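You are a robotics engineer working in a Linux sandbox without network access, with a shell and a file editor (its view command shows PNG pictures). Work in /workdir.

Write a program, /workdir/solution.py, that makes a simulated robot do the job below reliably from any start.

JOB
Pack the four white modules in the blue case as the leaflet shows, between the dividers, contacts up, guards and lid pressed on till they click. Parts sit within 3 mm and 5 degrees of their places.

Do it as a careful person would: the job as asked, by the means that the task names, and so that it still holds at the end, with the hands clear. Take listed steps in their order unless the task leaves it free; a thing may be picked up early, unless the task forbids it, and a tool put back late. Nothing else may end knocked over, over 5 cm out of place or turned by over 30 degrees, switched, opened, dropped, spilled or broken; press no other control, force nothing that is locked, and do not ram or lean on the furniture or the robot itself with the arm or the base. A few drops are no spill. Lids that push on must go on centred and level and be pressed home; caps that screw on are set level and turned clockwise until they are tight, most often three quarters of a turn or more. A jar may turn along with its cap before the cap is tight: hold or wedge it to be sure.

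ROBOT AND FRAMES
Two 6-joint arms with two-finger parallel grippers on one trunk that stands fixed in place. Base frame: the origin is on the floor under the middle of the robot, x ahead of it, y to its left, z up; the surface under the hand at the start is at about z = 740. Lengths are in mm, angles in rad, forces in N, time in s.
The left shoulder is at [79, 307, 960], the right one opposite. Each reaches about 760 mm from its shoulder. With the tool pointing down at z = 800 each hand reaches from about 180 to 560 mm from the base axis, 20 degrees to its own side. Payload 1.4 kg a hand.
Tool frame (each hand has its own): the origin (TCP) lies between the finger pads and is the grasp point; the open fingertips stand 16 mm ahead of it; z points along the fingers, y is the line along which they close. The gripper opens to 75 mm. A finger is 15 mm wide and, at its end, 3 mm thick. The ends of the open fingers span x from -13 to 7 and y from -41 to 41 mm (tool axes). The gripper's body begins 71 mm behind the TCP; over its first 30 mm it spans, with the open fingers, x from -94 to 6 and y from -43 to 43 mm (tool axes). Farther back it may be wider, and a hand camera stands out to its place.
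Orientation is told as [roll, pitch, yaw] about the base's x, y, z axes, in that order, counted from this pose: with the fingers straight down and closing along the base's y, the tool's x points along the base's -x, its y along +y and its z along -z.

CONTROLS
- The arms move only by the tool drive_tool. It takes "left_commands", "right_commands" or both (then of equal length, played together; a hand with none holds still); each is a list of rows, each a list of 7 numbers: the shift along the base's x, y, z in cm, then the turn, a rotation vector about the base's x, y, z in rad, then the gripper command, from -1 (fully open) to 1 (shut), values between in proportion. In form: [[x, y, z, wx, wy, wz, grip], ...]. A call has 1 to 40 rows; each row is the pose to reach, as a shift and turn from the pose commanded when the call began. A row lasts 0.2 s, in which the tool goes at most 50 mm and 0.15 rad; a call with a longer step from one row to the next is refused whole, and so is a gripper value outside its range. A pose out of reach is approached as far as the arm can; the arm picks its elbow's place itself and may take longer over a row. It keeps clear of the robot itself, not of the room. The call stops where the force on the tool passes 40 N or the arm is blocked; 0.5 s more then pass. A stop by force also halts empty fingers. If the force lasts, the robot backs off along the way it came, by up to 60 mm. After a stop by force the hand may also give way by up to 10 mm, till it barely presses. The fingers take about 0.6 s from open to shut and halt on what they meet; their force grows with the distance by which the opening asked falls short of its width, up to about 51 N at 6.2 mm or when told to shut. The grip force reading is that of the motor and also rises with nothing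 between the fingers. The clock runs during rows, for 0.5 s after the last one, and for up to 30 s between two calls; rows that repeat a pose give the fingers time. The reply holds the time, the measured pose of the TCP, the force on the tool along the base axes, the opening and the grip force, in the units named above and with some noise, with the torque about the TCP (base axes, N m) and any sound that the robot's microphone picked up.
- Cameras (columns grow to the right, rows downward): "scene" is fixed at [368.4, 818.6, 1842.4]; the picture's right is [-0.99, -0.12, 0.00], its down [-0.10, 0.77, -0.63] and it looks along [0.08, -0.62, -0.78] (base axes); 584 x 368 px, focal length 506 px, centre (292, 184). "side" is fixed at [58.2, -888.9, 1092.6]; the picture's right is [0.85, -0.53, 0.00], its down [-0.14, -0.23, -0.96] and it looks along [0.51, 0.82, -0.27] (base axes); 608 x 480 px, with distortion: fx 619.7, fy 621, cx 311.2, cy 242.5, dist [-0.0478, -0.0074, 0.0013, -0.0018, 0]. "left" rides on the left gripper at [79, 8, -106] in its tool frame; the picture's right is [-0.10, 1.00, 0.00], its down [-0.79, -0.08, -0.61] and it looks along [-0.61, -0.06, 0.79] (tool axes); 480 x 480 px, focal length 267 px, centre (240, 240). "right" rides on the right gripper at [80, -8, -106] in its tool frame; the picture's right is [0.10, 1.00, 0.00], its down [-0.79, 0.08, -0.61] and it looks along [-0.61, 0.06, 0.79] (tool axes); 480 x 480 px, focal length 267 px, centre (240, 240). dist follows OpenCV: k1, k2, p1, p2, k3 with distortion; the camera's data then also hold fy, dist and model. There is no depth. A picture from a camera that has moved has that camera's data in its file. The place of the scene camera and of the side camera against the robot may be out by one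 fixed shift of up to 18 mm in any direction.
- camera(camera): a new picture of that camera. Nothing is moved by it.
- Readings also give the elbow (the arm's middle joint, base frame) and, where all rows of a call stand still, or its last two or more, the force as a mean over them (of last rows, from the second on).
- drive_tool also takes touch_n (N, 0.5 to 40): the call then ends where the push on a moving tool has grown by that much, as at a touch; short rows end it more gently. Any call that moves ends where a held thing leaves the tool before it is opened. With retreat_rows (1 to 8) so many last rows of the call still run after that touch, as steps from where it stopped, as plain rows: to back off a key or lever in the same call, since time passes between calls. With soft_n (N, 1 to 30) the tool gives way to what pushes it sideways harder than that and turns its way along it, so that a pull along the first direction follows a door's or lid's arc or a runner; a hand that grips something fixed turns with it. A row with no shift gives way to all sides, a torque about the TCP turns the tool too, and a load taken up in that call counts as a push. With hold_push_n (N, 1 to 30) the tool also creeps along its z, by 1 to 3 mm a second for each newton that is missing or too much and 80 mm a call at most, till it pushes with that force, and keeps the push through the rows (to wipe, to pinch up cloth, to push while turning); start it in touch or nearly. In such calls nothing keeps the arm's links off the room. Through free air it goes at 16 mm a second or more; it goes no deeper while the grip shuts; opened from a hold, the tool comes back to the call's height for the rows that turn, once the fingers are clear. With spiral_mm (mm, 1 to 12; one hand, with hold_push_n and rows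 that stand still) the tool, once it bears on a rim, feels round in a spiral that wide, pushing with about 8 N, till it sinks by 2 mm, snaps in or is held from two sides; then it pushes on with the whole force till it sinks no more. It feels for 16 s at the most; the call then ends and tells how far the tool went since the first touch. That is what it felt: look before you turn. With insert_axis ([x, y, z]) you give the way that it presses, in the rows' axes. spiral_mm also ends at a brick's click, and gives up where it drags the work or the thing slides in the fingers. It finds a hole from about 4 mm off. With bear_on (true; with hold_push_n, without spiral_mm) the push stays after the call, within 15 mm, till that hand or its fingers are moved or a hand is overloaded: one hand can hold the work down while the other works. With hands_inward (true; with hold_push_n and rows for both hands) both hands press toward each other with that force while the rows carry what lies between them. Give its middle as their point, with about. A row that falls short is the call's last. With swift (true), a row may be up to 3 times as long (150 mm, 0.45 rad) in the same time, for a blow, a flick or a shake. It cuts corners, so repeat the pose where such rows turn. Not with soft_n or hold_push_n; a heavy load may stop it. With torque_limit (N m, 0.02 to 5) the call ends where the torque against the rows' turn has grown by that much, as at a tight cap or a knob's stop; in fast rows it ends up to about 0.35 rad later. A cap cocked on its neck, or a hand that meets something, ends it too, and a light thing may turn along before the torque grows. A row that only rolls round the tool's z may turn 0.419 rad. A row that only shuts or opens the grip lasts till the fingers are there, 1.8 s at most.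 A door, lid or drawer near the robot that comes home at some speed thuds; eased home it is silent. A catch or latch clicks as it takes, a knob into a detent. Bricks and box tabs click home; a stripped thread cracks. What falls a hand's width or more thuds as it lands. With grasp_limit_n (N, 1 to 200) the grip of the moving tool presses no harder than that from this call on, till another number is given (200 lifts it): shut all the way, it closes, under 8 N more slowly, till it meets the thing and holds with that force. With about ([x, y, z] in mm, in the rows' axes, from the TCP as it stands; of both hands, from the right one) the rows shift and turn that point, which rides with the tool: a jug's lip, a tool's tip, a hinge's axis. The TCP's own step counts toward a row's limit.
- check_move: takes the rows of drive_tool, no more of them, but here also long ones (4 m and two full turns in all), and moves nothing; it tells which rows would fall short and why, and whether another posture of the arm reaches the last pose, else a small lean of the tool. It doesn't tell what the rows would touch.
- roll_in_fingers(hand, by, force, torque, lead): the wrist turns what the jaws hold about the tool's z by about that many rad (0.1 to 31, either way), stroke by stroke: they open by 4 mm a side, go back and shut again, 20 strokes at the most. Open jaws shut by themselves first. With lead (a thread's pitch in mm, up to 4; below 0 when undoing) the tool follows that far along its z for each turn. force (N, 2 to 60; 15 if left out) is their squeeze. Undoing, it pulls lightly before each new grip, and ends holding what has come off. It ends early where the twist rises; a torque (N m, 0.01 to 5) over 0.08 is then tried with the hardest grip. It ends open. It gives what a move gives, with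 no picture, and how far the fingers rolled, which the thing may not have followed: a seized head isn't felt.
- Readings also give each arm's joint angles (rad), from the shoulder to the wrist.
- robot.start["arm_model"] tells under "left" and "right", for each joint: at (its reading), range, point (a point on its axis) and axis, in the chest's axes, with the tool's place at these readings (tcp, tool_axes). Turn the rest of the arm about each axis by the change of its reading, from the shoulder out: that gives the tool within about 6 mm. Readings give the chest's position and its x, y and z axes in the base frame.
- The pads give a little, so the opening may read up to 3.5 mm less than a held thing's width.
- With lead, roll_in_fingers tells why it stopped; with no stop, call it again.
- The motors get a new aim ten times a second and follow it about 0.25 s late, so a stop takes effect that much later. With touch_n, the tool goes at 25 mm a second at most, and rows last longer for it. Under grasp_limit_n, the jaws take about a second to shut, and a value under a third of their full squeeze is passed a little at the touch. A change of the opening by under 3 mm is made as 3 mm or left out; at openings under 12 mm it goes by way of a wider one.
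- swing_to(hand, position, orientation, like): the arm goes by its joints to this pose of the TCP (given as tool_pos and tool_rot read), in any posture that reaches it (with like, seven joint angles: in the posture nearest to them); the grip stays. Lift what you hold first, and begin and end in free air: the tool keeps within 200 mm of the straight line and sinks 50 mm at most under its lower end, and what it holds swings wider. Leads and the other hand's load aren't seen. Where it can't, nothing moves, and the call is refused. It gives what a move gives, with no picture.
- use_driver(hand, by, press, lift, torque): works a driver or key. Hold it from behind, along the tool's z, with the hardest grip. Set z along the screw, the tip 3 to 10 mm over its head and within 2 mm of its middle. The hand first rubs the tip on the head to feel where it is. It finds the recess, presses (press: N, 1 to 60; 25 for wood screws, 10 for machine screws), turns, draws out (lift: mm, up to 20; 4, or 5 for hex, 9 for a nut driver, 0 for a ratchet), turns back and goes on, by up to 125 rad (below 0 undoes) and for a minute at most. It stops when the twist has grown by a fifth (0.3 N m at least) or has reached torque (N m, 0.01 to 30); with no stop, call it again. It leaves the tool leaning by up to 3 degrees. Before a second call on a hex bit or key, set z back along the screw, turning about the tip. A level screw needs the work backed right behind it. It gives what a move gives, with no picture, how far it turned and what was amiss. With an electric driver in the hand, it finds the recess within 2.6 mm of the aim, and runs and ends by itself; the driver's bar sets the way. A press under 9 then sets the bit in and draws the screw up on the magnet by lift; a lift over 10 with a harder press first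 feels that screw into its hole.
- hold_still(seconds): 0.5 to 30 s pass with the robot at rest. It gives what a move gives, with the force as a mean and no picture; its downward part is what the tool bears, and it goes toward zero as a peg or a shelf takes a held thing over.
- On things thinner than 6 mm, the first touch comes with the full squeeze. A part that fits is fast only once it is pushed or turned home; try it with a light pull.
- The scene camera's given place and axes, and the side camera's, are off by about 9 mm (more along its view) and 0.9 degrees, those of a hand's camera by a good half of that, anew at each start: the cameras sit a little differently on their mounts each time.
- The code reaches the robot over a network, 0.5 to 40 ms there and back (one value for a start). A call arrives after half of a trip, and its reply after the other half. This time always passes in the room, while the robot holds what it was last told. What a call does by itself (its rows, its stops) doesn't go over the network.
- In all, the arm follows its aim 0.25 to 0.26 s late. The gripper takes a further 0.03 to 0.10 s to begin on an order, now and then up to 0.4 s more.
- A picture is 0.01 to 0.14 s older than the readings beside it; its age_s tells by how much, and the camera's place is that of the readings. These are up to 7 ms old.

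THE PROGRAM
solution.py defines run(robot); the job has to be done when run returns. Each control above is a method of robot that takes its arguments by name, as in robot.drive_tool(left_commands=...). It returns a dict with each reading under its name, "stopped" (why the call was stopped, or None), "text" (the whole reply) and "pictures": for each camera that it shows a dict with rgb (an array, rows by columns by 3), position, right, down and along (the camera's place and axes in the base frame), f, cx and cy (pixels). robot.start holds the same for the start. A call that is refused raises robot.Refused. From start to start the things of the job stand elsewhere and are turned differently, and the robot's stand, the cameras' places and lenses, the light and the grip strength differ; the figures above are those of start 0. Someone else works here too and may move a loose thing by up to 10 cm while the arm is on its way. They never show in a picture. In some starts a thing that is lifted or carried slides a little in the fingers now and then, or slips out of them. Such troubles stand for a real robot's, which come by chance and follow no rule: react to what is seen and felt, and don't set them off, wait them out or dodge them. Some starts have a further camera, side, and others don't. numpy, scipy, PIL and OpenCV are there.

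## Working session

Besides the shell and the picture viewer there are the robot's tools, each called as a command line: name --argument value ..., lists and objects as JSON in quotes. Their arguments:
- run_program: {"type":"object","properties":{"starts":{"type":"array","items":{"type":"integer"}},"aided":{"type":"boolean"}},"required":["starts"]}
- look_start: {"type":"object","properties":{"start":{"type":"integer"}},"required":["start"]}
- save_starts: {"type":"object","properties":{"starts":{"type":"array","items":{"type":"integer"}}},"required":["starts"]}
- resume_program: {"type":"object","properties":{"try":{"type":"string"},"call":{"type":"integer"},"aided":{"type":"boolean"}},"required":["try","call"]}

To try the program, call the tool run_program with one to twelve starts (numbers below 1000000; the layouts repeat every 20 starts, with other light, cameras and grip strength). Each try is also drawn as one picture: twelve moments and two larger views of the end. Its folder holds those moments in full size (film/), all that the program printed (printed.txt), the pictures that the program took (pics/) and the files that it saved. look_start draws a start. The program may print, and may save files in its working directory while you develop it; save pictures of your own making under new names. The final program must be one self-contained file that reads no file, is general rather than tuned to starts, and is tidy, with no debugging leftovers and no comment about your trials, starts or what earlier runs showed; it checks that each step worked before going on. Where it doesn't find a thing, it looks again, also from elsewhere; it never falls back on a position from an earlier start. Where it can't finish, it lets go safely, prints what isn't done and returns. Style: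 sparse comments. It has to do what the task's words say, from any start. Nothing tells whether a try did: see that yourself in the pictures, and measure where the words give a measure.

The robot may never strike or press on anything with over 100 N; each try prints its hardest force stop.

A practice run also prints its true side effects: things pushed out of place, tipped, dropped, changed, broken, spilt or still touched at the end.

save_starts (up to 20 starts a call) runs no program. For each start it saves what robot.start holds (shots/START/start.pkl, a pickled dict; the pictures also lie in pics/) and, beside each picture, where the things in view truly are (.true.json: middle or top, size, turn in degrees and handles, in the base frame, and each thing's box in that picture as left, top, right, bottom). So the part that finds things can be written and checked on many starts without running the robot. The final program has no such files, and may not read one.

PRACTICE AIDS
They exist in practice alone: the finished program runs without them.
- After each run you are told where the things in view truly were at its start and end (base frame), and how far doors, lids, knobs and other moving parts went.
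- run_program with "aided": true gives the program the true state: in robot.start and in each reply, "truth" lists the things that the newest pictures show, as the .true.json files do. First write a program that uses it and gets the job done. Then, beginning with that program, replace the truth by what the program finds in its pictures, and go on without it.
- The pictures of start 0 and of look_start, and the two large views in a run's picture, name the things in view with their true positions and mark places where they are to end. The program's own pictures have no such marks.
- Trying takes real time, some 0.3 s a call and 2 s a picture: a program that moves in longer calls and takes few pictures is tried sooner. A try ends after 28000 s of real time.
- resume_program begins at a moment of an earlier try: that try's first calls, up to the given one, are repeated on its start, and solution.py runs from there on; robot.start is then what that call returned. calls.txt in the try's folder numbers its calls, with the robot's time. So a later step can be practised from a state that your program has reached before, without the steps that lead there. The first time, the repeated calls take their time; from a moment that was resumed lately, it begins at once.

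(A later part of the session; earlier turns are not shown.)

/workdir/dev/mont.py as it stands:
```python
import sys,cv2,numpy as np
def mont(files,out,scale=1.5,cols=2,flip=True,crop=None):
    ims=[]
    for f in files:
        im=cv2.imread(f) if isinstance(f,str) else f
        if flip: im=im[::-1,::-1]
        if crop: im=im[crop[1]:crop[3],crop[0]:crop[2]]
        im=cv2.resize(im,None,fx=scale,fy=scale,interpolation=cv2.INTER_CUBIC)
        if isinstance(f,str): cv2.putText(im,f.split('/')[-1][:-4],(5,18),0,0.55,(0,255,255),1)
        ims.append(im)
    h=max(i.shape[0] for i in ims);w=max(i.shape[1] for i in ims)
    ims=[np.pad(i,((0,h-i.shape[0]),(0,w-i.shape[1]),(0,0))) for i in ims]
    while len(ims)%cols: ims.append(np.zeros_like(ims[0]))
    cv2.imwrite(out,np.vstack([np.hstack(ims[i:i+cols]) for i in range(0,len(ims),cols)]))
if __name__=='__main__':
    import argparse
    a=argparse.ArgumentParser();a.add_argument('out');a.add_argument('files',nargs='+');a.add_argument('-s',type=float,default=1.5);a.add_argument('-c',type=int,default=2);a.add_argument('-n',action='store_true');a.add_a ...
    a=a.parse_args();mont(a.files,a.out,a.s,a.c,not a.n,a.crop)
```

```bash
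cd /workdir && ls . src dev runs && wc -l src/* && cat src/a_math.py src/b_shapes.py
```

```text
.:
dev
pics
runs
shots
solution.py
src
start0
view

dev:
an1.py
an2.py
an3.py
base0.py
base1.py
build.py
cal_case.pkl
cal_guard.pkl
cal_lid.pkl
cal_module.pkl
cal_rack.pkl
calib.py
data.py
geo.py
kd.pkl
kin.py
layouts.py
lib.py
mont.py
plot.py
shapes0.py
t1.py
t2.py
t3.py
t4.py
t5.py
t6.py
vis0.py
x1.py
x2.py

runs:
002_start1
003_start0
004_start0
004_start1
005_start11
006_start11
007_start10
007_start11
008_start10
008_start11
009_start10
010_start2
011_start2
012_start9
013_start0
013_start11
013_start13
013_start15
013_start16
013_start4
013_start6
013_start9

src:
a_math.py
b_shapes.py
c_vision.py
d_arm.py
e_world.py
   59 src/a_math.py
   98 src/b_shapes.py
  238 src/c_vision.py
  157 src/d_arm.py
  204 src/e_world.py
  756 total
"""Packs four modules in the transit case: dividers, modules, guards, lid."""
import functools
import itertools

import cv2
import numpy as np
from scipy.spatial import ConvexHull
from scipy.spatial.transform import Rotation

TABLE = 740.0
DOWN = np.diag([-1.0, 1.0, -1.0])
norm = np.linalg.norm


def turn(vector):
    return cv2.Rodrigues(np.array(vector, float))[0]


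def turn_vector(matrix):
    return Rotation.from_matrix(matrix).as_rotvec()


def pose(position=(0, 0, 0), axes=np.eye(3)):
    out = np.eye(4)
    out[:3, :3], out[:3, 3] = axes, position
    return out


def flat_pose(x, y, yaw, z=TABLE):
    return pose((x, y, z), turn((0, 0, yaw)))


def twist(v):
    return pose(v[:3], turn(v[3:]))


def untwist(t):
    return np.r_[t[:3, 3], turn_vector(t[:3, :3])]


def inv(t):
    return pose(-t[:3, :3].T @ t[:3, 3], t[:3, :3].T)


def adjoint(t):
    axes = t[:3, :3]
    return np.block([[axes, np.cross(t[:3, 3], axes.T).T], [np.zeros((3, 3)), axes]])


def apply(t, points):
    return np.asarray(points, float) @ t[:3, :3].T + t[:3, 3]


def yaw_of(t):
    return np.arctan2(t[1, 0], t[0, 0])


def wrap(angle, period=2 * np.pi):
    return (angle + period / 2) % period - period / 2
GREEN, BLUE, RED, YELLOW, WHITE, GREY, BLACK, BROWN, HAND = range(9)


def box(x, y, z):
    """Corners of a box; a single number stands for a span about zero."""
    spans = [(-s, s) if np.isscalar(s) else s for s in (x, y, z)]
    return np.array(list(itertools.product(*spans)), float)


def both(solids, axis):
    flip = np.where(np.arange(3) == axis, -1, 1)
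    return solids + [(corners * flip, colour) for corners, colour in solids]


class Shape:
    """Convex solids of one colour each, with points spread along their edges."""

    def __init__(self, name, solids, spacing=2.5):
        faces, points, tangents = [], [], []
        for corners, _ in solids:
            planes = ConvexHull(corners).equations
            planes = planes[np.unique(planes.round(4) + 0.0, axis=0, return_index=True)[1]]
            faces.append(planes)
            on = np.abs(corners @ planes[:, :3].T + planes[:, 3]) < 1e-3
            for i, j in itertools.combinations(range(len(corners)), 2):
                edge = corners[j] - corners[i]
                length = norm(edge)
                if (on[i] & on[j]).sum() > 1 and length > 2.9:
                    count = max(1, int((length - 1.5) / spacing))
                    places = 0.5 + (np.arange(count) - (count - 1) / 2) * spacing / length
                    points.extend(corners[i] + places[:, None] * edge)
                    tangents.extend([edge / length] * count)
        most = max(map(len, faces))
        self.name, self.solids = name, solids
        self.planes = np.array([np.vstack([f] + [f[:1]] * (most - len(f))) for f in faces], np.float32)
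        self.colours = np.array([colour for _, colour in solids])
        self.corners = np.vstack([corners for corners, _ in solids])
        depth = np.einsum('spk,nk->nsp', self.planes[..., :3], points) + self.planes[..., 3]
        exposed = (depth.max(2) > -0.1).all(1)
        self.points, self.tangents = np.array(points)[exposed], np.array(tangents)[exposed]
        low, high = self.corners.min(0), self.corners.max(0)
        self.centre, self.half, self.height = (low + high) / 2, (high - low) / 2, high[2]
        self.box = box(*zip(low, high))
        self.radius = norm(self.corners - self.centre, axis=1).max()

    def cast(self, origin, rays):
        """Depth, colour and surface normal where rays from one origin first meet the shape."""
        depth, colour, normal = np.full(len(rays), np.inf), np.zeros(len(rays), int), np.zeros((len(rays), 3))
        near = np.flatnonzero(norm(np.cross(rays, self.centre - origin), axis=1) < self.radius * norm(rays, axis=1))
        slope = np.einsum('spk,nk->pns', self.planes[..., :3], rays[near].astype(np.float32)) + 1e-9
        t = -(self.planes[..., :3] @ origin + self.planes[..., 3]).T[:, None].astype(np.float32) / slope
        entries = np.where(slope < 0, t, -np.inf)
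        enter, leave = entries.max(0), np.where(slope > 0, t, np.inf).min(0)
        enter[(enter >= leave) | (enter < 0)] = np.inf
        solid, rows = enter.argmin(1), np.arange(len(near))
        depth[near], colour[near] = enter[rows, solid], self.colours[solid]
        normal[near] = self.planes[solid, entries[:, rows, solid].argmax(0), :3]
        return depth, colour, normal

    def distance(self, points):
        """How far points lie outside the shape's box; below zero inside."""
        beyond = np.abs(points - self.centre) - self.half
        return norm(np.maximum(beyond, 0), axis=-1) + np.minimum(beyond.max(-1), 0)


# Each shape stands on z = 0 with its long side along x.
CASE = Shape('case', [(box(106, 53.4, (0, 3)), BLUE)] + both([
    (box(106, (50.4, 53.4), (0, 46.8)), BLUE), (box(110, (52, 57.5), (34.6, 36)), BLUE),
    (box(50, (52, 53.5), (8.6, 25.4)), YELLOW)], 1) + both([
        (box((103, 106), 53.4, (0, 46.8)), BLUE), (box((105, 110), 57.5, (34.6, 36)), BLUE),
        *((box((97.5, 104), y, (0, 46.8)), BLUE) for y in (12.4, (16.4, 51), (-51, -16.4)))], 0))
LONG = Shape('long divider', [(box(2.3, 1.55, (0, 22)), GREY)] + both([(box((2.1, 102), 1.55, (0, 44.6)), GREY)], 0))
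CROSS = Shape('cross divider', [(box(49.6, 1.55, (22.2, 44.6)), YELLOW), (box(12.5, 1.55, (0, 22.4)), YELLOW)]
              + both([(box((16.55, 49.6), 1.55, (0, 22.4)), YELLOW)], 0))
MODULE = Shape('module', [(np.vstack([box(47, 14.85, (0, 63.9)), box(45.65, 16.2, (1.35, 62.55))]), WHITE)] + [
    (box((x - 2.35, x + 2.35), 7.4, (63, 64.1)), BROWN) for x in np.arange(-2, 3) * 10.1])
GUARD = Shape('guard', [(box(28, 19.2, (11.2, 12.9)), RED)] + both([(box(28, (16.2, 19.2), (0, 11.5)), RED)], 1))
LID = Shape('lid', [(box(109.5, 57, (0, 40.4)), BLUE),
                    (np.vstack([box(34.4, 7.7, (57.6, 64.1)), box(34.4, 4.8, (54.7, 67))]), BLACK)] + both([
                        (box((26, 35.4), 7.4, (39, 56)), BLACK), (box((44.9, 99.5), 23.7, (39, 40.5)), WHITE)], 0))
RACK = Shape('rack', [(box(60, 70, (0, 5.2)), GREY)] + [
    (box(39.3, (y + low, y + low + 5.85), (4, 19.8)), BLACK) for y in (-45, 0, 45) for low in (-7.9, 2.05)])
RACK_SLOTS = [(CROSS, pose((0, -45, 8))), (LONG, pose((0, 0, 8))), (LONG, pose((0, 45, 8)))]
FULL_RACK = Shape('rack', RACK.solids + [
    (apply(t, corners), colour) for shape, t in RACK_SLOTS for corners, colour in shape.solids])
FINGERTIP = 16.0


@functools.cache
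def hand_shape(opening):
    """The gripper in its tool frame; each finger section is (z, far edge, inner face, outer face)."""
    sections = [(FINGERTIP, -6, 0, 2), (-11, -28, 0, 8), (-45, -56, 2, 22), (-71, -94, 4, 30)]
    rings = [box((far, 6.5), (opening / 2 + inner, opening / 2 + outer), (z, z))[::2]
             for z, far, inner, outer in sections]
    finger = [(np.vstack(rings[k:k + 2]), HAND) for k in range(3)]
    body = [(box((-94, 6), max(54, opening / 2 + 30), (-105, -71)), HAND), (box((-88, -12), 32, (-200, -105)), HAND),
            (box((82, 112), 24, (-140, -110)), HAND)]
    return Shape('hand', both(finger, 1) + body, spacing=5)
```

```bash
cd /workdir && cat src/c_vision.py
```

```text
# Mean and spread of each colour as log(R/G), log(B/G) and log brightness against the bench.
PALETTE = np.array([
    [-0.66, -0.30, -0.1, 0.22, 0.13, 0.6], [-0.75, 0.62, -0.5, 0.35, 0.22, 0.7], [1.55, 0.0, -0.2, 0.5, 0.25, 0.6],
    [0.12, -1.3, 0.3, 0.15, 0.5, 0.5], [-0.02, -0.04, 0.6, 0.12, 0.12, 0.4], [-0.03, 0.0, 0.1, 0.13, 0.13, 0.45],
    [0.0, 0.0, -0.9, 0.15, 0.15, 0.5], [0.22, -0.65, -0.2, 0.17, 0.35, 0.6], [0.0, 0.0, -0.7, 0.15, 0.15, 0.5]])


def chroma(rgb):
    log = np.log(np.maximum(rgb, 0) + 8.0)
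    return np.stack([log[..., 0] - log[..., 1], log[..., 2] - log[..., 1], np.log(np.maximum(rgb.mean(-1), 0) + 8.0)], -1)


class View:
    """One picture, with its lens and its colour balance, taken from the given pose."""

    def __init__(self, picture, camera):
        self.rgb, self.camera = picture['rgb'].astype(np.float32), camera
        self.f, self.middle = picture['f'], np.array([picture['cx'], picture['cy']]) - 0.5
        c = chroma(self.rgb[::4, ::4]).reshape(-1, 3)
        bench = c[(c[:, 0] < -0.3) & (c[:, 1] < -0.1) & (c[:, 1] > -0.7)]
        self.cast = np.array([0, 0, 4.6])
        if len(bench) > 50:
            self.cast = np.r_[np.median(bench[:, :2], 0) - PALETTE[GREEN, :2], np.percentile(bench[:, 2], 70)]

    def project(self, points):
        return self.middle + self.f * points[..., :2] / np.maximum(points[..., 2:], 1.0)

    def rays(self, pixels):
        return np.concatenate([(pixels - self.middle) / self.f, np.ones_like(pixels[..., :1])], -1)

    def ground(self, pixels, z=TABLE):
        rays = self.rays(pixels) @ self.camera[:3, :3].T
        return self.camera[:3, 3] + rays * (z - self.camera[2, 3]) / np.minimum(rays[..., 2:], -0.05)

    def sample(self, pixels):
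        p = pixels.astype(np.float32)
        return cv2.remap(self.rgb, p[..., 0], p[..., 1], cv2.INTER_CUBIC, borderMode=cv2.BORDER_REPLICATE)

    def inside(self, pixels, margin=4):
        return ((pixels > margin) & (pixels < np.array(self.rgb.shape[1::-1]) - 1 - margin)).all(-1)

    def likeness(self, rgb, colour):
        spec = PALETTE[colour]
        z = (chroma(rgb) - self.cast - spec[..., :3]) / spec[..., 3:]
        return 1 / (1 + ((z * z).sum(-1) / 6) ** 3)

    def cover(self, scene):
        """Pixels that the shapes of a scene take up."""
        mask = np.zeros(self.rgb.shape[:2], np.uint8)
        for shape, t in scene:
            for corners, _ in shape.solids:
                points = apply(t, corners)
                if points[:, 2].min() > 5:
                    cv2.fillConvexPoly(mask, cv2.convexHull(self.project(points).round().astype(np.int32)), 1)
        return cv2.dilate(mask, np.ones((5, 5), np.uint8)) > 0


def trace(scene, rays):
    """Nearest surface along camera rays; scene holds (shape, pose in the camera's frame)."""
    depth, colour, normal = np.full(len(rays), np.inf), np.full(len(rays), GREEN), np.zeros((len(rays), 3))
    for shape, t in scene:
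        d, c, n = shape.cast(-t[:3, :3].T @ t[:3, 3], rays @ t[:3, :3])
        hit = d < depth
        depth[hit], colour[hit], normal[hit] = d[hit], c[hit], n[hit] @ t[:3, :3].T
    return depth, colour, normal


class Edges:
    """The edge points of one shape that a view should show, and what lies on either side of them."""

    def __init__(self, view, shape, t, others):
        points, tangents = apply(t, shape.points), shape.tangents @ t[:3, :3].T
        pixels = view.project(points)
        along = view.project(points + tangents) - pixels
        stretch = norm(along, axis=1) + 1e-9
        keep = np.flatnonzero(view.inside(pixels) & (points[:, 2] > 20) & (stretch > 0.2 * view.f / points[:, 2]))
        scene = [(shape, t), *others]
        keep = keep[trace(scene, view.rays(pixels[keep]))[0] > points[keep, 2] - 0.3]
        along = along[keep] / stretch[keep, None]
        across = along[:, ::-1] * (1, -1)
        sides = [trace(scene, view.rays(pixels[keep] + s * across)) for s in (-2.5, -0.3, 0.3, 2.5)]
        (_, far_a, fn_a), (_, a, n_a), (_, b, n_b), (_, far_b, fn_b) = sides
        up = view.camera[2, :3]
        shade = (n_b - n_a) @ up
        crease = (a == b) & (np.abs(shade) > 0.6) & (np.abs((fn_a - n_a) @ up) < 0.1) & (np.abs((fn_b - n_b) @ up) < 0.1)
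        good = ((a != b) | crease) & (a == far_a) & (b == far_b)
        good &= ~np.isin(a, (HAND, BROWN)) & ~np.isin(b, (HAND, BROWN))
        good &= np.isin(np.arange(len(keep)), np.unique(pixels[keep] // 1.5, axis=0, return_index=True)[1])
        self.view, self.points = view, shape.points[keep[good]]
        self.along, self.across, self.sides = along[good], across[good], (a[good], b[good])
        self.shade = np.where(crease, np.sign(shade), 0)[good]

    def measure(self, t, reach):
        """Finds each edge within reach pixels of where the pose puts it."""
        view = self.view
        pixels = view.project(apply(t, self.points))
        steps = np.arange(-reach - 3, reach + 3.1, 0.5)
        line = pixels[:, None] + steps[:, None] * self.across[:, None]
        rgb = sum(view.sample(line + s * self.along[:, None]) for s in (-1, 0, 1)) / 3
        before, after = (rgb[:, 1:-11] + rgb[:, 2:-10]) / 2, (rgb[:, 10:-2] + rgb[:, 11:-1]) / 2
        slope = norm(rgb[:, 2:] - rgb[:, :-2], axis=2)
        left, peak, right = slope[:, 4:-6], slope[:, 5:-5], slope[:, 6:-4]
        step = after - before
        score = view.likeness(before, self.sides[0][:, None]) * view.likeness(after, self.sides[1][:, None])
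        score *= np.clip(norm(step, axis=2) / np.where(self.shade, 25, 40)[:, None] - 0.3, 0, 1)
        score *= (peak >= left) & (peak > right) & (step.sum(2) * self.shade[:, None] >= 0)
        place = steps[6:-6] + 0.25 * (right - left) / np.maximum(2 * peak - left - right, 1e-6)
        best = (score * np.sqrt(peak) * np.exp(-0.5 * (steps[6:-6] / reach) ** 2)).argmax(1)
        rows = np.arange(len(best))
        weight = score[rows, best] * np.where(self.shade, 0.4, 1.0)
        return pixels + np.clip(place[rows, best], -99, 99)[:, None] * self.across, np.where(weight > 0.08, weight, 0)

    def residuals(self, t, found):
        """Offsets from the found edges, and their slopes for a twist in the shape's frame."""
        points = apply(t, self.points)
        offset = ((self.view.project(points) - found) * self.across).sum(1)
        z = np.maximum(points[:, 2:], 1.0)
        g = np.c_[self.across, -(self.across * points[:, :2] / z).sum(1)] * self.view.f / z @ t[:3, :3]
        return offset, np.c_[g, np.cross(self.points, g)]


class Fit:
    """Pose of a shape in the camera's frame, from a guess and its covariance (mm, rad; the shape's axes)."""

    def __init__(self, view, shape, guess, doubt, others):
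        t, prior = guess, np.linalg.inv(doubt)
        self.pose, self.count, self.share, self.expected = t, 0, 0.0, 0
        spread = np.sqrt(np.diag(doubt)[:3].max() + np.diag(doubt)[3:].max() * shape.radius ** 2 / 2)
        reach = np.clip(2 * spread * view.f / max(apply(t, shape.centre)[2], 80), 4, 28)
        for reach in [*np.geomspace(reach, 2, int(np.log2(reach)) + 1).round(), 2]:
            edges = Edges(view, shape, t, others)
            self.expected = max(self.expected, len(edges.points))
            if len(edges.points) < 8:
                return
            found, weight = edges.measure(t, reach)
            for scale in np.geomspace(reach, reach / 4, 5):
                offset, slopes = edges.residuals(t, found)
                w = weight / (1 + (offset / scale) ** 2) ** 2 / max(scale, 0.8) ** 2
                information = slopes.T * w @ slopes
                pull = slopes.T @ (w * offset) + prior @ untwist(inv(guess) @ t)
                t = t @ twist(-np.linalg.solve(information + prior, pull))
        offset = edges.residuals(t, found)[0]
        hit = (weight > 0) & (np.abs(offset) < 1.0)
        outline = edges.shade == 0
        self.pose, self.information, self.prior, self.count = t, information, prior, hit.sum()
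        self.share = (hit & outline).sum() / max(outline.sum(), 1)
        self.edges, self.weight, self.offset = edges, weight, offset


class Finder:
    """Finds a shape by its colours among the pixels that nothing known accounts for."""

    def __init__(self, view, shape, rests, known):
        self.view, self.shape, self.rests = view, shape, rests
        self.main = YELLOW if shape is FULL_RACK else shape.colours[0]
        self.maps = {c: (view.likeness(view.rgb, c) - 0.5) * ~view.cover(known) for c in {*shape.colours, GREEN}}
        spots = view.ground(np.moveaxis(np.indices(view.rgb.shape[:2])[::-1], 0, -1).astype(float), TABLE + 25)
        self.open = (self.maps[self.main] > 0.1) & (np.abs(spots[..., :2] - (480, -170)) < (340, 680)).all(-1)

    def match(self, t, window):
        """Slides the shape, as it would look at this pose, over a window (left, top, right, bottom)."""
        view, local = self.view, inv(self.view.camera) @ t
        outline = view.project(apply(local, self.shape.box))
        step = int(np.clip(np.ptp(outline, axis=0).max() // 55, 1, 12))
        low, high = (np.floor(f(outline, axis=0) / step).astype(int) + pad for f, pad in ((np.min, -4), (np.max, 5)))
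        if (high - low).max() > 150:
            return -1.0, t
        grid = np.stack(np.meshgrid(*map(np.arange, low, high)), -1) * float(step)
        colour = trace([(self.shape, local)], view.rays(grid.reshape(-1, 2)))[1].reshape(grid.shape[:2])
        body = colour != GREEN
        band = (cv2.dilate(body.astype(np.uint8), np.ones((7, 7), np.uint8)) > 0) & ~body
        middle = view.project(apply(local, self.shape.centre))
        first, last = (np.round((np.array(w) - middle) / step).astype(int) for w in (window[:2], window[2:]))
        area = np.stack(np.meshgrid(*map(np.arange, low + first, high + last)), -1).astype(np.float32) * step
        parts = [(c, colour == c, np.sqrt((colour == c).sum() / body.sum())) for c in np.unique(colour[body])]
        parts = [(c, part, weight / sum(p[2] for p in parts)) for c, part, weight in parts]
        score = sum(weight * cv2.matchTemplate(cv2.remap(self.maps[c].astype(np.float32), area, None, cv2.INTER_NEAREST),
                                               (part / part.sum()).astype(np.float32), cv2.TM_CCORR)
                    for c, part, weight in parts + [(self.main, band, -0.5), (GREEN, band, 0.3)])
        _, best, _, place = cv2.minMaxLoc(score)
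        centre = apply(t, self.shape.centre)
        return best, pose(view.ground(middle + (first + place) * step, centre[2]) - centre) @ t

    def around(self, t, pixels):
        middle = self.view.project(apply(inv(self.view.camera) @ t, self.shape.centre))
        return *(middle - pixels), *(middle + pixels)

    def guesses(self):
        """Yields likely poses, the largest patches of colour first."""
        view, period = self.view, 2 * np.pi if self.shape is FULL_RACK else np.pi
        for _ in range(8):
            patches = cv2.morphologyEx(self.open.astype(np.uint8), cv2.MORPH_OPEN, np.ones((3, 3), np.uint8))
            count, labels, stats, middles = cv2.connectedComponentsWithStats(patches)
            if count < 2 or stats[1:, 4].max() < 80:
                return
            k = 1 + stats[1:, 4].argmax()
            window = *(stats[k, :2] - 12), *(stats[k, :2] + stats[k, 2:4] + 12)
            matches = []
            for rest in self.rests:
                x, y, _ = view.ground(middles[k], TABLE + apply(rest, self.shape.centre)[2])
                matches += [self.match(flat_pose(x, y, yaw) @ rest, window) for yaw in np.arange(0, period, np.pi / 14)]
            matches = sorted(matches, key=lambda m: -m[0])[:3]
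            for turns in ((-0.15, 0, 0.15), (-0.06, 0, 0.06)):
                trials = [pose(t[:3, 3], turn((0, 0, yaw)) @ t[:3, :3]) for _, t in matches for yaw in turns]
                matches = [max((self.match(t, self.around(t, 12)) for t in trials), key=lambda m: m[0])]
            score, t = matches[0]
            taken = view.cover([(self.shape, inv(view.camera) @ t)])
            self.open &= ~taken if score > 0.42 and (taken & (labels == k)).sum() > 50 else labels != k
            if score > 0.42:
                self.score = score
                yield t
                for colour_map in self.maps.values():
                    colour_map[taken] = 0


class TipFit:
    """Pose of the tool in its camera's frame, from the open fingertips as all the views show them."""

    def __init__(self, views, guess, opening):
        view, self.pose, self.found = views[0], guess, False
        dark = np.min([v.likeness(v.rgb, HAND) for v in views], axis=0).astype(np.float32)
        tips, found = np.array([(6.3, way * (opening / 2 + 1.2), FINGERTIP) for way in (-1, 1)]), []
        for tip in tips:
            plane = tip + np.stack(np.meshgrid(0, np.arange(-22, 22, 0.25), np.arange(-32, 25, 0.25)), -1)[:, 0]
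            pixels = view.project(apply(guess, plane)).astype(np.float32)
            labels = cv2.connectedComponents((cv2.remap(dark, pixels, None, cv2.INTER_LINEAR) > 0.3).astype(np.uint8))[1]
            if not labels[:, 0].any():
                return
            across, along = np.nonzero(labels == np.bincount(labels[:, 0][labels[:, 0] > 0]).argmax())
            found.append(pixels[round(across[along > along.max() - 6].mean()), along.max()])
        self.prior = np.diag(np.repeat([10, 0.01], 3) ** -2.0)
        for _ in range(4):
            pixels = [view.project(apply(self.pose @ twist(v), tips)).ravel() for v in np.eye(7, 6) * 1e-3]
            slopes, miss = (np.array(pixels[:6]) - pixels[6]).T / 1e-3, np.ravel(found) - pixels[6]
            self.information = slopes.T @ slopes
            pull = slopes.T @ miss - self.prior @ untwist(inv(guess) @ self.pose)
            self.pose = self.pose @ twist(np.linalg.solve(self.information + self.prior, pull))
        self.found = norm(miss) < 4 and norm(self.pose[:3, 3] - guess[:3, 3]) < 22
```

```bash
cd /workdir && cat src/d_arm.py src/e_world.py
```

```text
JOINTS = [0, 1, 3, 4, 5, 6]
MASSES = np.array([1.5, 1.0, 0.5, 0.4, 0.8])
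USUAL_LOAD = np.array([0, 10, 5, 0, 0, 0])
LAG = np.array([5, 24, 11, 16, 16, 14]) * 1e-3
BACKLASH = np.array([2.0, 0.5, 0.5, 1.0, 2.0, 1.2]) * 1e-3


class Linkage:
    """Geometry of one arm, set out with all joints at zero."""

    def __init__(self, start, side):
        model, hand = start['arm_model'][side], 1 if side == 'left' else -1
        self.limits = np.array(model['range'])[JOINTS] + (0.07, -0.07)
        self.limits[2, 0] = 0.42
        self.base = np.round(np.add(start['chest position'], model['point'][0]))
        outline = np.cumsum([0, 41 + 20j, 264, 245 - 60j, 74, 0])
        self.points = self.base + np.c_[outline.imag, np.zeros(6), outline.real]
        self.axes = np.array([(0, 0, -hand), (0, 1, 0), (0, 1, 0), (0, 1, 0), (-hand, 0, 0), (0, 1, 0)], float)
        self.wrist = np.array([-44, 0, -166.3])
        self.tip = pose(self.points[5], turn((hand * np.pi / 2, 0, 0))) @ pose(-self.wrist)
        self.shoulder, self.links = self.base[2] + outline[1], np.diff(outline[1:5])

    def chain(self, q):
        """Tool pose, and each joint's point and axis."""
        t, points, axes = np.eye(4), [], []
        for point, axis, angle in zip(self.points, self.axes, q):
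            points.append(apply(t, point))
            axes.append(t[:3, :3] @ axis)
            r = turn(axis * angle)
            t = t @ pose(point - r @ point, r)
        return t @ self.tip, np.array(points), np.array(axes)

    def allows(self, q, margin=0.0):
        return (q > self.limits[:, 0] + margin).all() and (q < self.limits[:, 1] - margin).all()

    def solve(self, tool, margin=0.0):
        """Joint angles for a tool pose, elbow up; None where it is out of reach."""
        wrist = apply(tool, self.wrist) - (self.base[0], self.base[1], 0)
        heading = np.arctan2(wrist[1], wrist[0])
        axes = turn((0, 0, -heading)) @ tool[:3, :3]
        pitch = np.arctan2(axes[0, 2], axes[2, 2]) % (2 * np.pi)
        upper, fore, last = self.links
        span = wrist[2] + 1j * np.hypot(*wrist[:2]) - self.shoulder - last * np.exp(1j * pitch)
        cos = (abs(span) ** 2 - abs(upper) ** 2 - abs(fore) ** 2) / (2 * abs(upper) * abs(fore))
        if abs(cos) > 1:
            return None
        elbow = np.arccos(cos) - np.angle(fore / upper)
        shoulder = np.angle(span / (upper + fore * np.exp(1j * elbow)))
        swing = np.arccos(np.clip(axes[1, 2] * self.tip[1, 2], -1, 1))
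        rest = (turn((0, pitch, 0)) @ turn(self.axes[4] * swing)).T @ axes @ self.tip[:3, :3].T
        roll = np.arctan2(rest[0, 2], rest[0, 0]) * self.axes[5, 1]
        q = np.array([heading * self.axes[0, 2], shoulder, elbow, pitch - shoulder - elbow, swing, roll])
        return q if self.allows(q, margin) else None

    def slopes(self, q, point):
        """Motion of a point that rides with the tool, and the tool's turn, for each joint."""
        _, points, axes = self.chain(q)
        return np.vstack([np.cross(axes, point - points).T, axes.T])

    def load(self, q):
        """Torque of the arm's own weight about each joint, N m."""
        tool, points, axes = self.chain(q)
        centres = np.vstack([(points[1:3] + points[2:4]) / 2, points[3:5], apply(tool, (-30, 0, -100))])
        borne = np.triu(np.ones((6, 5)), -1) * MASSES
        levers = borne @ centres - borne.sum(1)[:, None] * points
        return 9.81e-3 * (levers[:, 0] * axes[:, 1] - levers[:, 1] * axes[:, 0])


class Drive:
    """Moves an arm by its joints, and learns how far each of them trails its command."""

    def __init__(self, robot, side):
        self.robot, self.side, self.linkage = robot, side, Linkage(robot.start, side)
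        self.grip, self.slack = -1.0, np.zeros(6)
        self.q = np.array(robot.start[side + '_joint angles'])[JOINTS]
        self.read(robot.start)
        self.command = self.q.copy()
        self.trail = np.c_[np.zeros(6), LAG, np.zeros(6), np.zeros(6)]
        self.doubt = np.array([np.diag(np.array([0.015, 0.4 * lag, 0.002, 0.002]) ** 2) for lag in LAG])
        self.kick = np.full((6, 2), 1.25)

    def read(self, reply):
        side = self.side
        q = np.array(reply[side + '_joint angles'])[JOINTS]
        tool = self.linkage.chain(q)[0]
        axes = Rotation.from_euler('xyz', reply[side + '_tool_rot']).as_matrix() @ DOWN
        scale = np.repeat([0.12, 1e-3], 3)
        error = np.r_[reply[side + '_tool_pos'] - tool[:3, 3], turn_vector(axes @ tool[:3, :3].T)] / scale
        slopes = self.linkage.slopes(q, tool[:3, 3]) / scale[:, None]
        q = q + np.linalg.solve(slopes.T @ slopes + np.eye(6) / 3e-4 ** 2, slopes.T @ error)
        self.slack = np.clip(self.slack - (q - self.q), -BACKLASH, BACKLASH)
        self.q, self.reply, self.width = q, reply, reply[side + '_gripper_width']

    def features(self, q, ways):
        load = self.linkage.load(q) - USUAL_LOAD
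        return np.c_[np.ones(6), ways, load, ways * load * (0, 1, 1, 0, 0, 0)]

    def lead(self, q, ways):
        """Command that leaves the joints at q when they arrive moving these ways (0: at rest)."""
        return q + (self.features(q, ways) * self.trail).sum(1)

    def play(self, commands, grip=None, **options):
        self.grip = self.grip if grip is None else grip
        rows, pending = [(self.command, self.linkage.chain(self.command)[0])], list(commands)
        while pending:
            (before, last), tool = rows[-1], self.linkage.chain(pending[0])[0]
            step = untwist(inv(last) @ tool)
            excess = max(norm(step[:3]) / 46, norm(step[3:]) / 0.14, np.abs(pending[0] - before).max() / 0.14)
            if excess > 1:
                pending.insert(0, before + (pending[0] - before) / np.ceil(excess))
            else:
                rows.append((pending.pop(0), tool))
        origin = rows.pop(0)[1]
        for first in range(0, len(rows), 40):
            part = [[*((t[:3, 3] - origin[:3, 3]) / 10).tolist(), *turn_vector(t[:3, :3] @ origin[:3, :3].T).tolist(),
                     float(self.grip)] for _, t in rows[first:first + 40]]
            self.command, origin = rows[first + len(part) - 1]
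            self.read(self.robot.drive_tool(**{self.side + '_commands': part}, **options))
            if self.reply['stopped']:
                self.command = self.q.copy()
                self.doubt[:, 0, 0] += 0.015 ** 2
                return False
        return True

    def follow(self, path, free=True, **options):
        """Runs through joint poses; in free air the landing refines what is known of the friction."""
        path = np.array([self.q, *path])
        steps = np.diff(path, axis=0)
        ways, run, commands = np.zeros(6), np.zeros(6), []
        for k, step in enumerate(steps):
            ahead = path[min(k + 3, len(steps))] - path[k]
            now = np.where(np.abs(ahead) > 0.002, np.sign(np.where(np.abs(step) > 0.002, step, ahead)), ways)
            if (now != ways).any():
                commands.append(self.lead(path[k], now))
            run = np.where(now == ways, run, 0) + np.abs(step)
            ways = now
            commands.append(self.lead(path[k + 1], ways))
        done = self.play(commands + commands[-1:], **options)
        if done and free:
            features = self.features(self.q, ways)
            self.doubt[:, 0, 0] += (0.002 * np.minimum(np.abs(steps).sum(), 1)) ** 2
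            for j in np.flatnonzero((run > 0.015) & ((self.q - path[0]) * ways > 0.005)):
                gain = self.doubt[j] @ features[j] / (features[j] @ self.doubt[j] @ features[j] + 0.002 ** 2)
                self.trail[j] += gain * (self.command[j] - self.q[j] - features[j] @ self.trail[j])
                self.doubt[j] -= np.outer(gain, features[j] @ self.doubt[j])
        return done

    def nudge(self, change):
        """Small steps of single joints: a short pulse beyond their friction, then rest."""
        ways, before = np.sign(change), self.q
        rest = self.lead(before, np.zeros(6))
        rows, sides = np.arange(6), (ways > 0).astype(int)
        pulse = (self.lead(before, ways) - rest) * self.kick[rows, sides] + 1.5 * change
        self.play([rest, rest + pulse, rest])
        short = np.abs(change) - (self.q - before) * ways
        self.kick[rows, sides] += np.where(ways, np.clip(1.2 * short / self.trail[:, 1], -0.25, 0.25), 0)
        self.kick = np.clip(self.kick, 0.6, 3)
STATES = 150
LYING = np.array([40, 40, 0.3, 0.002, 0.002, 0.5])
SHIFTED = np.array([3, 3, 0.1, 0.001, 0.001, 0.03])


class Filter:
    """Kalman filter over the errors of the arms, of their cameras and of all that they see."""

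    def __init__(self):
        self.doubt, self.members, self.used = np.zeros((STATES, STATES)), [], 0

    def enrol(self, member, count):
        self.members.append(member)
        self.used += count
        return np.arange(self.used - count, self.used)

    def loosen(self, slots, spread, keep=1.0):
        self.doubt[slots] *= keep
        self.doubt[:, slots] *= keep
        self.doubt[slots, slots] += np.square(spread)

    def relate(self, camera, thing):
        """Pose of a thing in the camera's frame, its slopes and its covariance."""
        (eye, eye_slopes), (t, slopes) = camera.locate(), thing.locate()
        slopes = adjoint(inv(t)) @ (slopes - eye_slopes)
        floor = np.diag(np.repeat([0.12, 0.0015], 3) ** 2)
        return inv(eye) @ t, slopes, slopes @ self.doubt @ slopes.T + floor

    def update(self, camera, thing, fit, guess):
        expected, slopes, doubt = self.relate(camera, thing)
        evidence = fit.information @ untwist(inv(expected) @ fit.pose) + fit.prior @ untwist(inv(guess) @ fit.pose)
        gain = self.doubt @ slopes.T @ np.linalg.inv(np.eye(6) + fit.information @ doubt)
        self.doubt -= gain @ fit.information @ slopes @ self.doubt
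        self.doubt = (self.doubt + self.doubt.T) / 2
        change = gain @ evidence
        for member in self.members:
            member.correct(change[member.slots])


class Thing:
    """Something with a pose on the bench, on another thing or in a hand."""

    def __init__(self, filter_, shape):
        self.filter, self.shape, self.slots = filter_, shape, filter_.enrol(self, 6)
        self.parent, self.local, self.known = None, np.eye(4), False

    def put(self, parent, local, spread):
        self.parent, self.local, self.known = parent, local, True
        self.filter.loosen(self.slots, spread, keep=0)

    def loosen(self, spread):
        self.filter.loosen(self.slots, spread)

    def correct(self, change):
        self.local = self.local @ twist(change)

    def locate(self):
        t, slopes = self.parent.locate() if self.parent else (np.eye(4), np.zeros((6, STATES)))
        t = t @ self.local
        slopes[:, self.slots] = adjoint(t)
        return t, slopes

    @property
    def pose(self):
        return self.parent.pose @ self.local if self.parent else self.local


class Arm(Drive):
    """A drive whose true pose is learnt from its camera: joint offsets, sag and a share that comes and goes."""

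    def __init__(self, robot, side, filter_):
        super().__init__(robot, side)
        self.filter, self.slots, self.errors = filter_, filter_.enrol(self, 18), np.zeros((3, 6))
        filter_.loosen(self.slots, np.r_[np.full(6, 0.04), 0, np.full(4, 0.003), 0, np.full(6, 0.002)])
        self.seen_at = self.q
        picture = robot.start['pictures'][side]
        axes = Rotation.from_matrix(np.array([picture[k] for k in ('right', 'down', 'along')]).T).as_matrix()
        self.camera = Thing(filter_, None)
        self.camera.put(self, inv(self.pose) @ pose(picture['position'], axes), np.repeat([4.5, 0.008], 3))

    def correct(self, change):
        self.errors += change.reshape(3, 6)

    def bias(self, q):
        return self.errors[0] + self.errors[1] * (self.linkage.load(q) - USUAL_LOAD) + self.errors[2] + self.slack

    def tool(self, q):
        return self.linkage.chain(q + self.bias(q))[0]

    @property
    def pose(self):
        return self.tool(self.q)

    def locate(self):
        t, points, axes = self.linkage.chain(self.q + self.bias(self.q))
        slopes, joints = np.zeros((6, STATES)), np.vstack([np.cross(points, axes).T, axes.T])
        slopes[:, self.slots] = np.hstack([joints, joints * (self.linkage.load(self.q) - USUAL_LOAD), joints])
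        return t, slopes

    def age(self):
        """The passing share of the errors fades as the arm moves."""
        keep = np.exp(-np.abs(self.q - self.seen_at).sum() / 0.8)
        self.errors[2] *= keep
        self.filter.loosen(self.slots[12:], np.full(6, 0.002 * np.sqrt(1 - keep ** 2)), keep)
        self.seen_at = self.q

    def solve(self, tool):
        q = self.linkage.solve(tool, margin=-0.1)
        if q is None:
            return None
        q = q - self.bias(q)
        return q if self.linkage.allows(q) else None


class World:
    """The things of the job and what the hand cameras tell about them."""

    def __init__(self, robot):
        self.robot, self.filter = robot, Filter()
        self.arms = self.left, self.right = [Arm(robot, side, self.filter) for side in ('left', 'right')]
        shapes = [CASE, LID, RACK, CROSS, LONG, LONG] + [MODULE] * 4 + [GUARD] * 4
        self.things = [Thing(self.filter, shape) for shape in shapes]
        self.case, self.lid, self.rack = self.things[:3]
        self.front = 400.0

    def known(self, but=()):
        return [thing for thing in self.things if thing.known and thing not in but]

    def snap(self, arm):
        for each in self.arms:
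            each.age()
        view = View(self.robot.camera(camera=arm.side)['pictures'][arm.side], arm.camera.pose)
        view.arm = arm
        return view

    def scene(self, view, but=(), near=None):
        """Shapes in the camera's frame; with near, only those that may overlap that thing in the picture."""
        view.camera = view.arm.camera.pose
        items = [(hand_shape(round(arm.width)), arm.pose) for arm in self.arms]
        items += [(thing.shape, thing.pose) for thing in self.known(but)]
        items = [(shape, inv(view.camera) @ t) for shape, t in items]
        if near is None:
            return items

        def cone(shape, t):
            centre = apply(t, shape.centre)
            return centre / norm(centre), np.arcsin(min(shape.radius / norm(centre), 1))

        way, width = cone(near.shape, inv(view.camera) @ near.pose)
        return [item for item in items if np.arccos(np.clip(cone(*item)[0] @ way, -1, 1)) < width + cone(*item)[1]]

    def measure(self, view, thing, stray=SHIFTED, least=0.5):
        """Fits a thing in the picture: True if it is there, False if not, None if it cannot be seen."""
        camera = view.arm.camera
        guess, _, doubt = self.filter.relate(camera, thing)
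        fit = Fit(view, thing.shape, guess, 2 * doubt + np.diag(stray ** 2), self.scene(view, [thing], thing))
        self.fit = fit
        if fit.expected < 20:
            return None
        if fit.share < least or fit.count < 15:
            return False
        change = untwist(inv(guess) @ fit.pose)
        if change @ np.linalg.solve(doubt + np.linalg.inv(fit.information + fit.prior), change) > 25:
            thing.loosen(2 * stray)
        self.filter.update(camera, thing, fit, guess)
        return True

    def find_fingers(self, views):
        arm = views[0].arm
        guess = inv(arm.camera.local)
        fit = self.fit = TipFit(views, guess, arm.width)
        if fit.found:
            self.filter.update(arm.camera, arm, fit, guess)
        return fit.found

    def discover(self, view):
        """Looks for the things whose place is not known."""
        for shape in (CASE, LID, RACK, GUARD, MODULE):
            missing = [thing for thing in self.things if thing.shape is shape and not thing.known]
            if not missing:
                continue
            finder = Finder(view, FULL_RACK if shape is RACK else shape, [np.eye(4)], self.scene(view))
            for t in finder.guesses():
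                self.score = finder.score
                if self.adopt(view, missing[0], t):
                    missing.pop(0)
                if not missing:
                    break

    def adopt(self, view, thing, t):
        camera, shape = view.arm.camera, FULL_RACK if thing is self.rack else thing.shape
        guess = inv(view.camera) @ t
        others = self.scene(view)
        thing.put(None, t, np.array([4, 4, 0.3, 0.002, 0.002, 0.06]))
        doubt = self.filter.relate(camera, thing)[2]
        fit = self.fit = Fit(view, shape, guess, np.linalg.inv(np.linalg.inv(doubt) + np.diag([0.01, 0.01, 0, 0, 0, 0])), others)
        thing.known = fit.share > 0.77 and fit.count > 25
        if thing.known:
            thing.loosen(LYING * (1, 1, 0, 0, 0, 1))
            self.filter.update(camera, thing, fit, guess)
            if thing is self.rack:
                for divider, (_, local) in zip(self.things[3:6], RACK_SLOTS):
                    divider.put(thing, local, np.array([2, 0.3, 0.3, 0.02, 0.003, 0.005]))
        return thing.known
```

```bash
cd /workdir && cat dev/lib.py dev/t4.py dev/build.py dev/x2.py dev/layouts.py
```

```text
import glob,pickle,sys,time,os
sys.path.insert(0,'/workdir/dev')
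for f in sorted(glob.glob('/workdir/src/*.py')): exec(compile(open(f).read(),f,'exec'))
np.set_printoptions(precision=1,suppress=True,linewidth=170)
from mont import mont
from layouts import layout
def draw(view,fits,scale=2):
    im=cv2.resize(view.rgb.astype(np.uint8)[:,:,::-1],None,fx=scale,fy=scale,interpolation=cv2.INTER_CUBIC)
    im=np.clip(255*(im/255.)**.75,0,255).astype(np.uint8)
    for f in fits:
        if not hasattr(f,'edges'): continue
        px=view.project(apply(f.pose,f.edges.points))
        for p,w,o in zip(px,f.weight,f.offset):
            col=(0,255,0) if w>0 and abs(o)<.5 else (0,255,255) if w>0 and abs(o)<1 else (255,0,255) if w>0 else (0,0,255)
            cv2.circle(im,tuple(np.round(((p+.5)*scale-.5)*8).astype(int)),6,col,-1,cv2.LINE_AA,3)
    return im[::-1,::-1].copy()
exec(open('/workdir/dev/lib.py').read())
NAMES={'case':'transit case','lid':'case lid','module':'white module','guard':'contact guard','long divider':'long divider','cross divider':'cross divider'}
for s in map(int,sys.argv[1:]):
    st,S=pickle.load(open(f'/workdir/runs/013_start{s}/survey.pkl','rb'))
    class R:
        start=st
        def camera(camera): return {'pictures':{camera:R.pic}}
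    W=World(R);ims=[];t0=time.time();old=W.adopt;log=[]
    def adopt(view,thing,t):
        ok=old(view,thing,t);fits.append(W.fit);log.append(f"{thing.shape.name[:2]}{'+' if ok else '-'}{W.score:.2f}/{W.fit.share:.2f}");return ok
    W.adopt=adopt
    for A in W.arms:
        V=[View(d['pic'],np.eye(4)) for d in S if d['side']==A.side][:2]
        for v in V: v.arm=A
        m=A.camera.local;print('   tips',W.find_fingers(V),A.camera.local[:3,3]-m[:3,3],end='')
    print()
    for d in S:
        A=W.left if d['side']=='left' else W.right;A.q,A.slack,A.width=d['q'],d['slack'],d['width'];R.pic=d['pic']
        v=W.snap(A);fits=[]
        for t in sorted(W.known(),key=lambda t:-t.shape.radius):
            r=W.measure(v,t)
            if r is False and t.parent is None: t.known=False
            if r is not None: fits.append(W.fit);log.append(f"{t.shape.name[:2]}{'=' if r else '!'}{W.fit.share:.2f}")
        W.discover(v);log.append('|')
        im=draw(v,fits,1.5);m=v.cover(W.scene(v)[:2]).astype(np.uint8)[::-1,::-1]
        cv2.drawContours(im,cv2.findContours(cv2.resize(m,None,fx=1.5,fy=1.5),cv2.RETR_LIST,cv2.CHAIN_APPROX_NONE)[0],-1,(0,128,255));ims.append(im)
    print(s,' '.join(log),'%.1fs'%(time.time()-t0))
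    E=[]
    for t in W.things:
        if t is W.rack: continue
        if not t.known: E.append('none');continue
        p=t.pose;u=min((u for u in layout(s) if u['name']==NAMES[t.shape.name]),key=lambda u:norm(p[:2,3]-u['centre'][:2]))
        E.append('%.0f,%.0f,%.0f'%(*(p[:2,3]-u['centre'][:2]),np.degrees(wrap(yaw_of(p)-np.radians(u['yaw']),np.pi))))
    print('   ',' '.join(E))
    mont(ims,'/workdir/view/a.png',.75,3,False)
import sys,glob
parts=[open(f).read().strip('\n') for f in sorted(glob.glob('/workdir/src/*.py')) if len(sys.argv)<3 or f.split('/')[-1][0] in sys.argv[2]]
if len(sys.argv)>1 and sys.argv[1]!='-': parts+=[open(f'/workdir/dev/{n}').read() for n in sys.argv[1].split(',')]
open('/workdir/solution.py','w').write('\n\n\n'.join(parts).rstrip('\n')+'\n')
import pickle
def tool(p,yaw=0,lean=0): return pose(p,turn((0,0,yaw))@turn((0,-lean,0))@DOWN)
S=(('right',(270,-170,970),0.0,.05),('right',(350,-200,1030),0.0,.4),('right',(340,-500,1030),-.2,.4),('right',(260,-500,970),-.15,.05),('left',(270,170,970),0,.05),('left',(350,130,1030),-.1,.4))
def run(robot):
    A={s:Drive(robot,s) for s in('left','right')};out=[]
    for s,p,yaw,ln in S[:3:-1]+S[:4]:
        a=A[s];a.follow([a.linkage.solve(tool(p,yaw,ln))]);out.append(dict(side=s,q=a.q,slack=a.slack,width=a.width,pic=robot.camera(camera=s)['pictures'][s]))
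    pickle.dump((robot.start,out),open('survey.pkl','wb'))
import json,glob,pickle,numpy as np
def layout(s):
    T={}
    for f in glob.glob(f'/workdir/shots/{s}/pics/*.true.json'):
        for t in json.load(open(f))['things']: T[(t['name'],tuple(t['centre']))]=t
    return list(T.values())
if __name__=='__main__':
    import cv2
    ims=[]
    for s in range(20):
        im=np.full((270,400,3),255,np.uint8)
        f=lambda x,y:(int(170-y*.33),int(290-x*.33))
        for t in layout(s):
            a=np.radians(t['yaw']);c=np.array(t['centre'][:2]);u=np.array([np.cos(a),np.sin(a)]);v=np.array([-u[1],u[0]])
            P=np.array([f(*(c+i*u*t['size'][0]/2+j*v*t['size'][1]/2)) for i,j in((1,1),(1,-1),(-1,-1),(-1,1))])
            col={'transit case':(255,0,0),'case lid':(255,150,0),'white module':(0,0,0),'contact guard':(0,0,255),'long divider':(120,120,120),'cross divider':(0,200,200)}.get(t['name'],(0,150,0))
            cv2.polylines(im,[P],True,col,1,cv2.LINE_AA)
        for y in(300,-300):
            cv2.circle(im,f(60,y),int(485*.33),(200,200,200),1,cv2.LINE_AA)
        cv2.putText(im,str(s),(5,15),0,.5,(0,0,0));cv2.rectangle(im,(0,0),(399,269),(0,0,0))
        ims.append(im)
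        names={t['name'] for t in layout(s)}
    print(names)
    cv2.imwrite('view/lay.png',np.vstack([np.hstack(ims[i:i+4]) for i in range(0,20,4)]))
```

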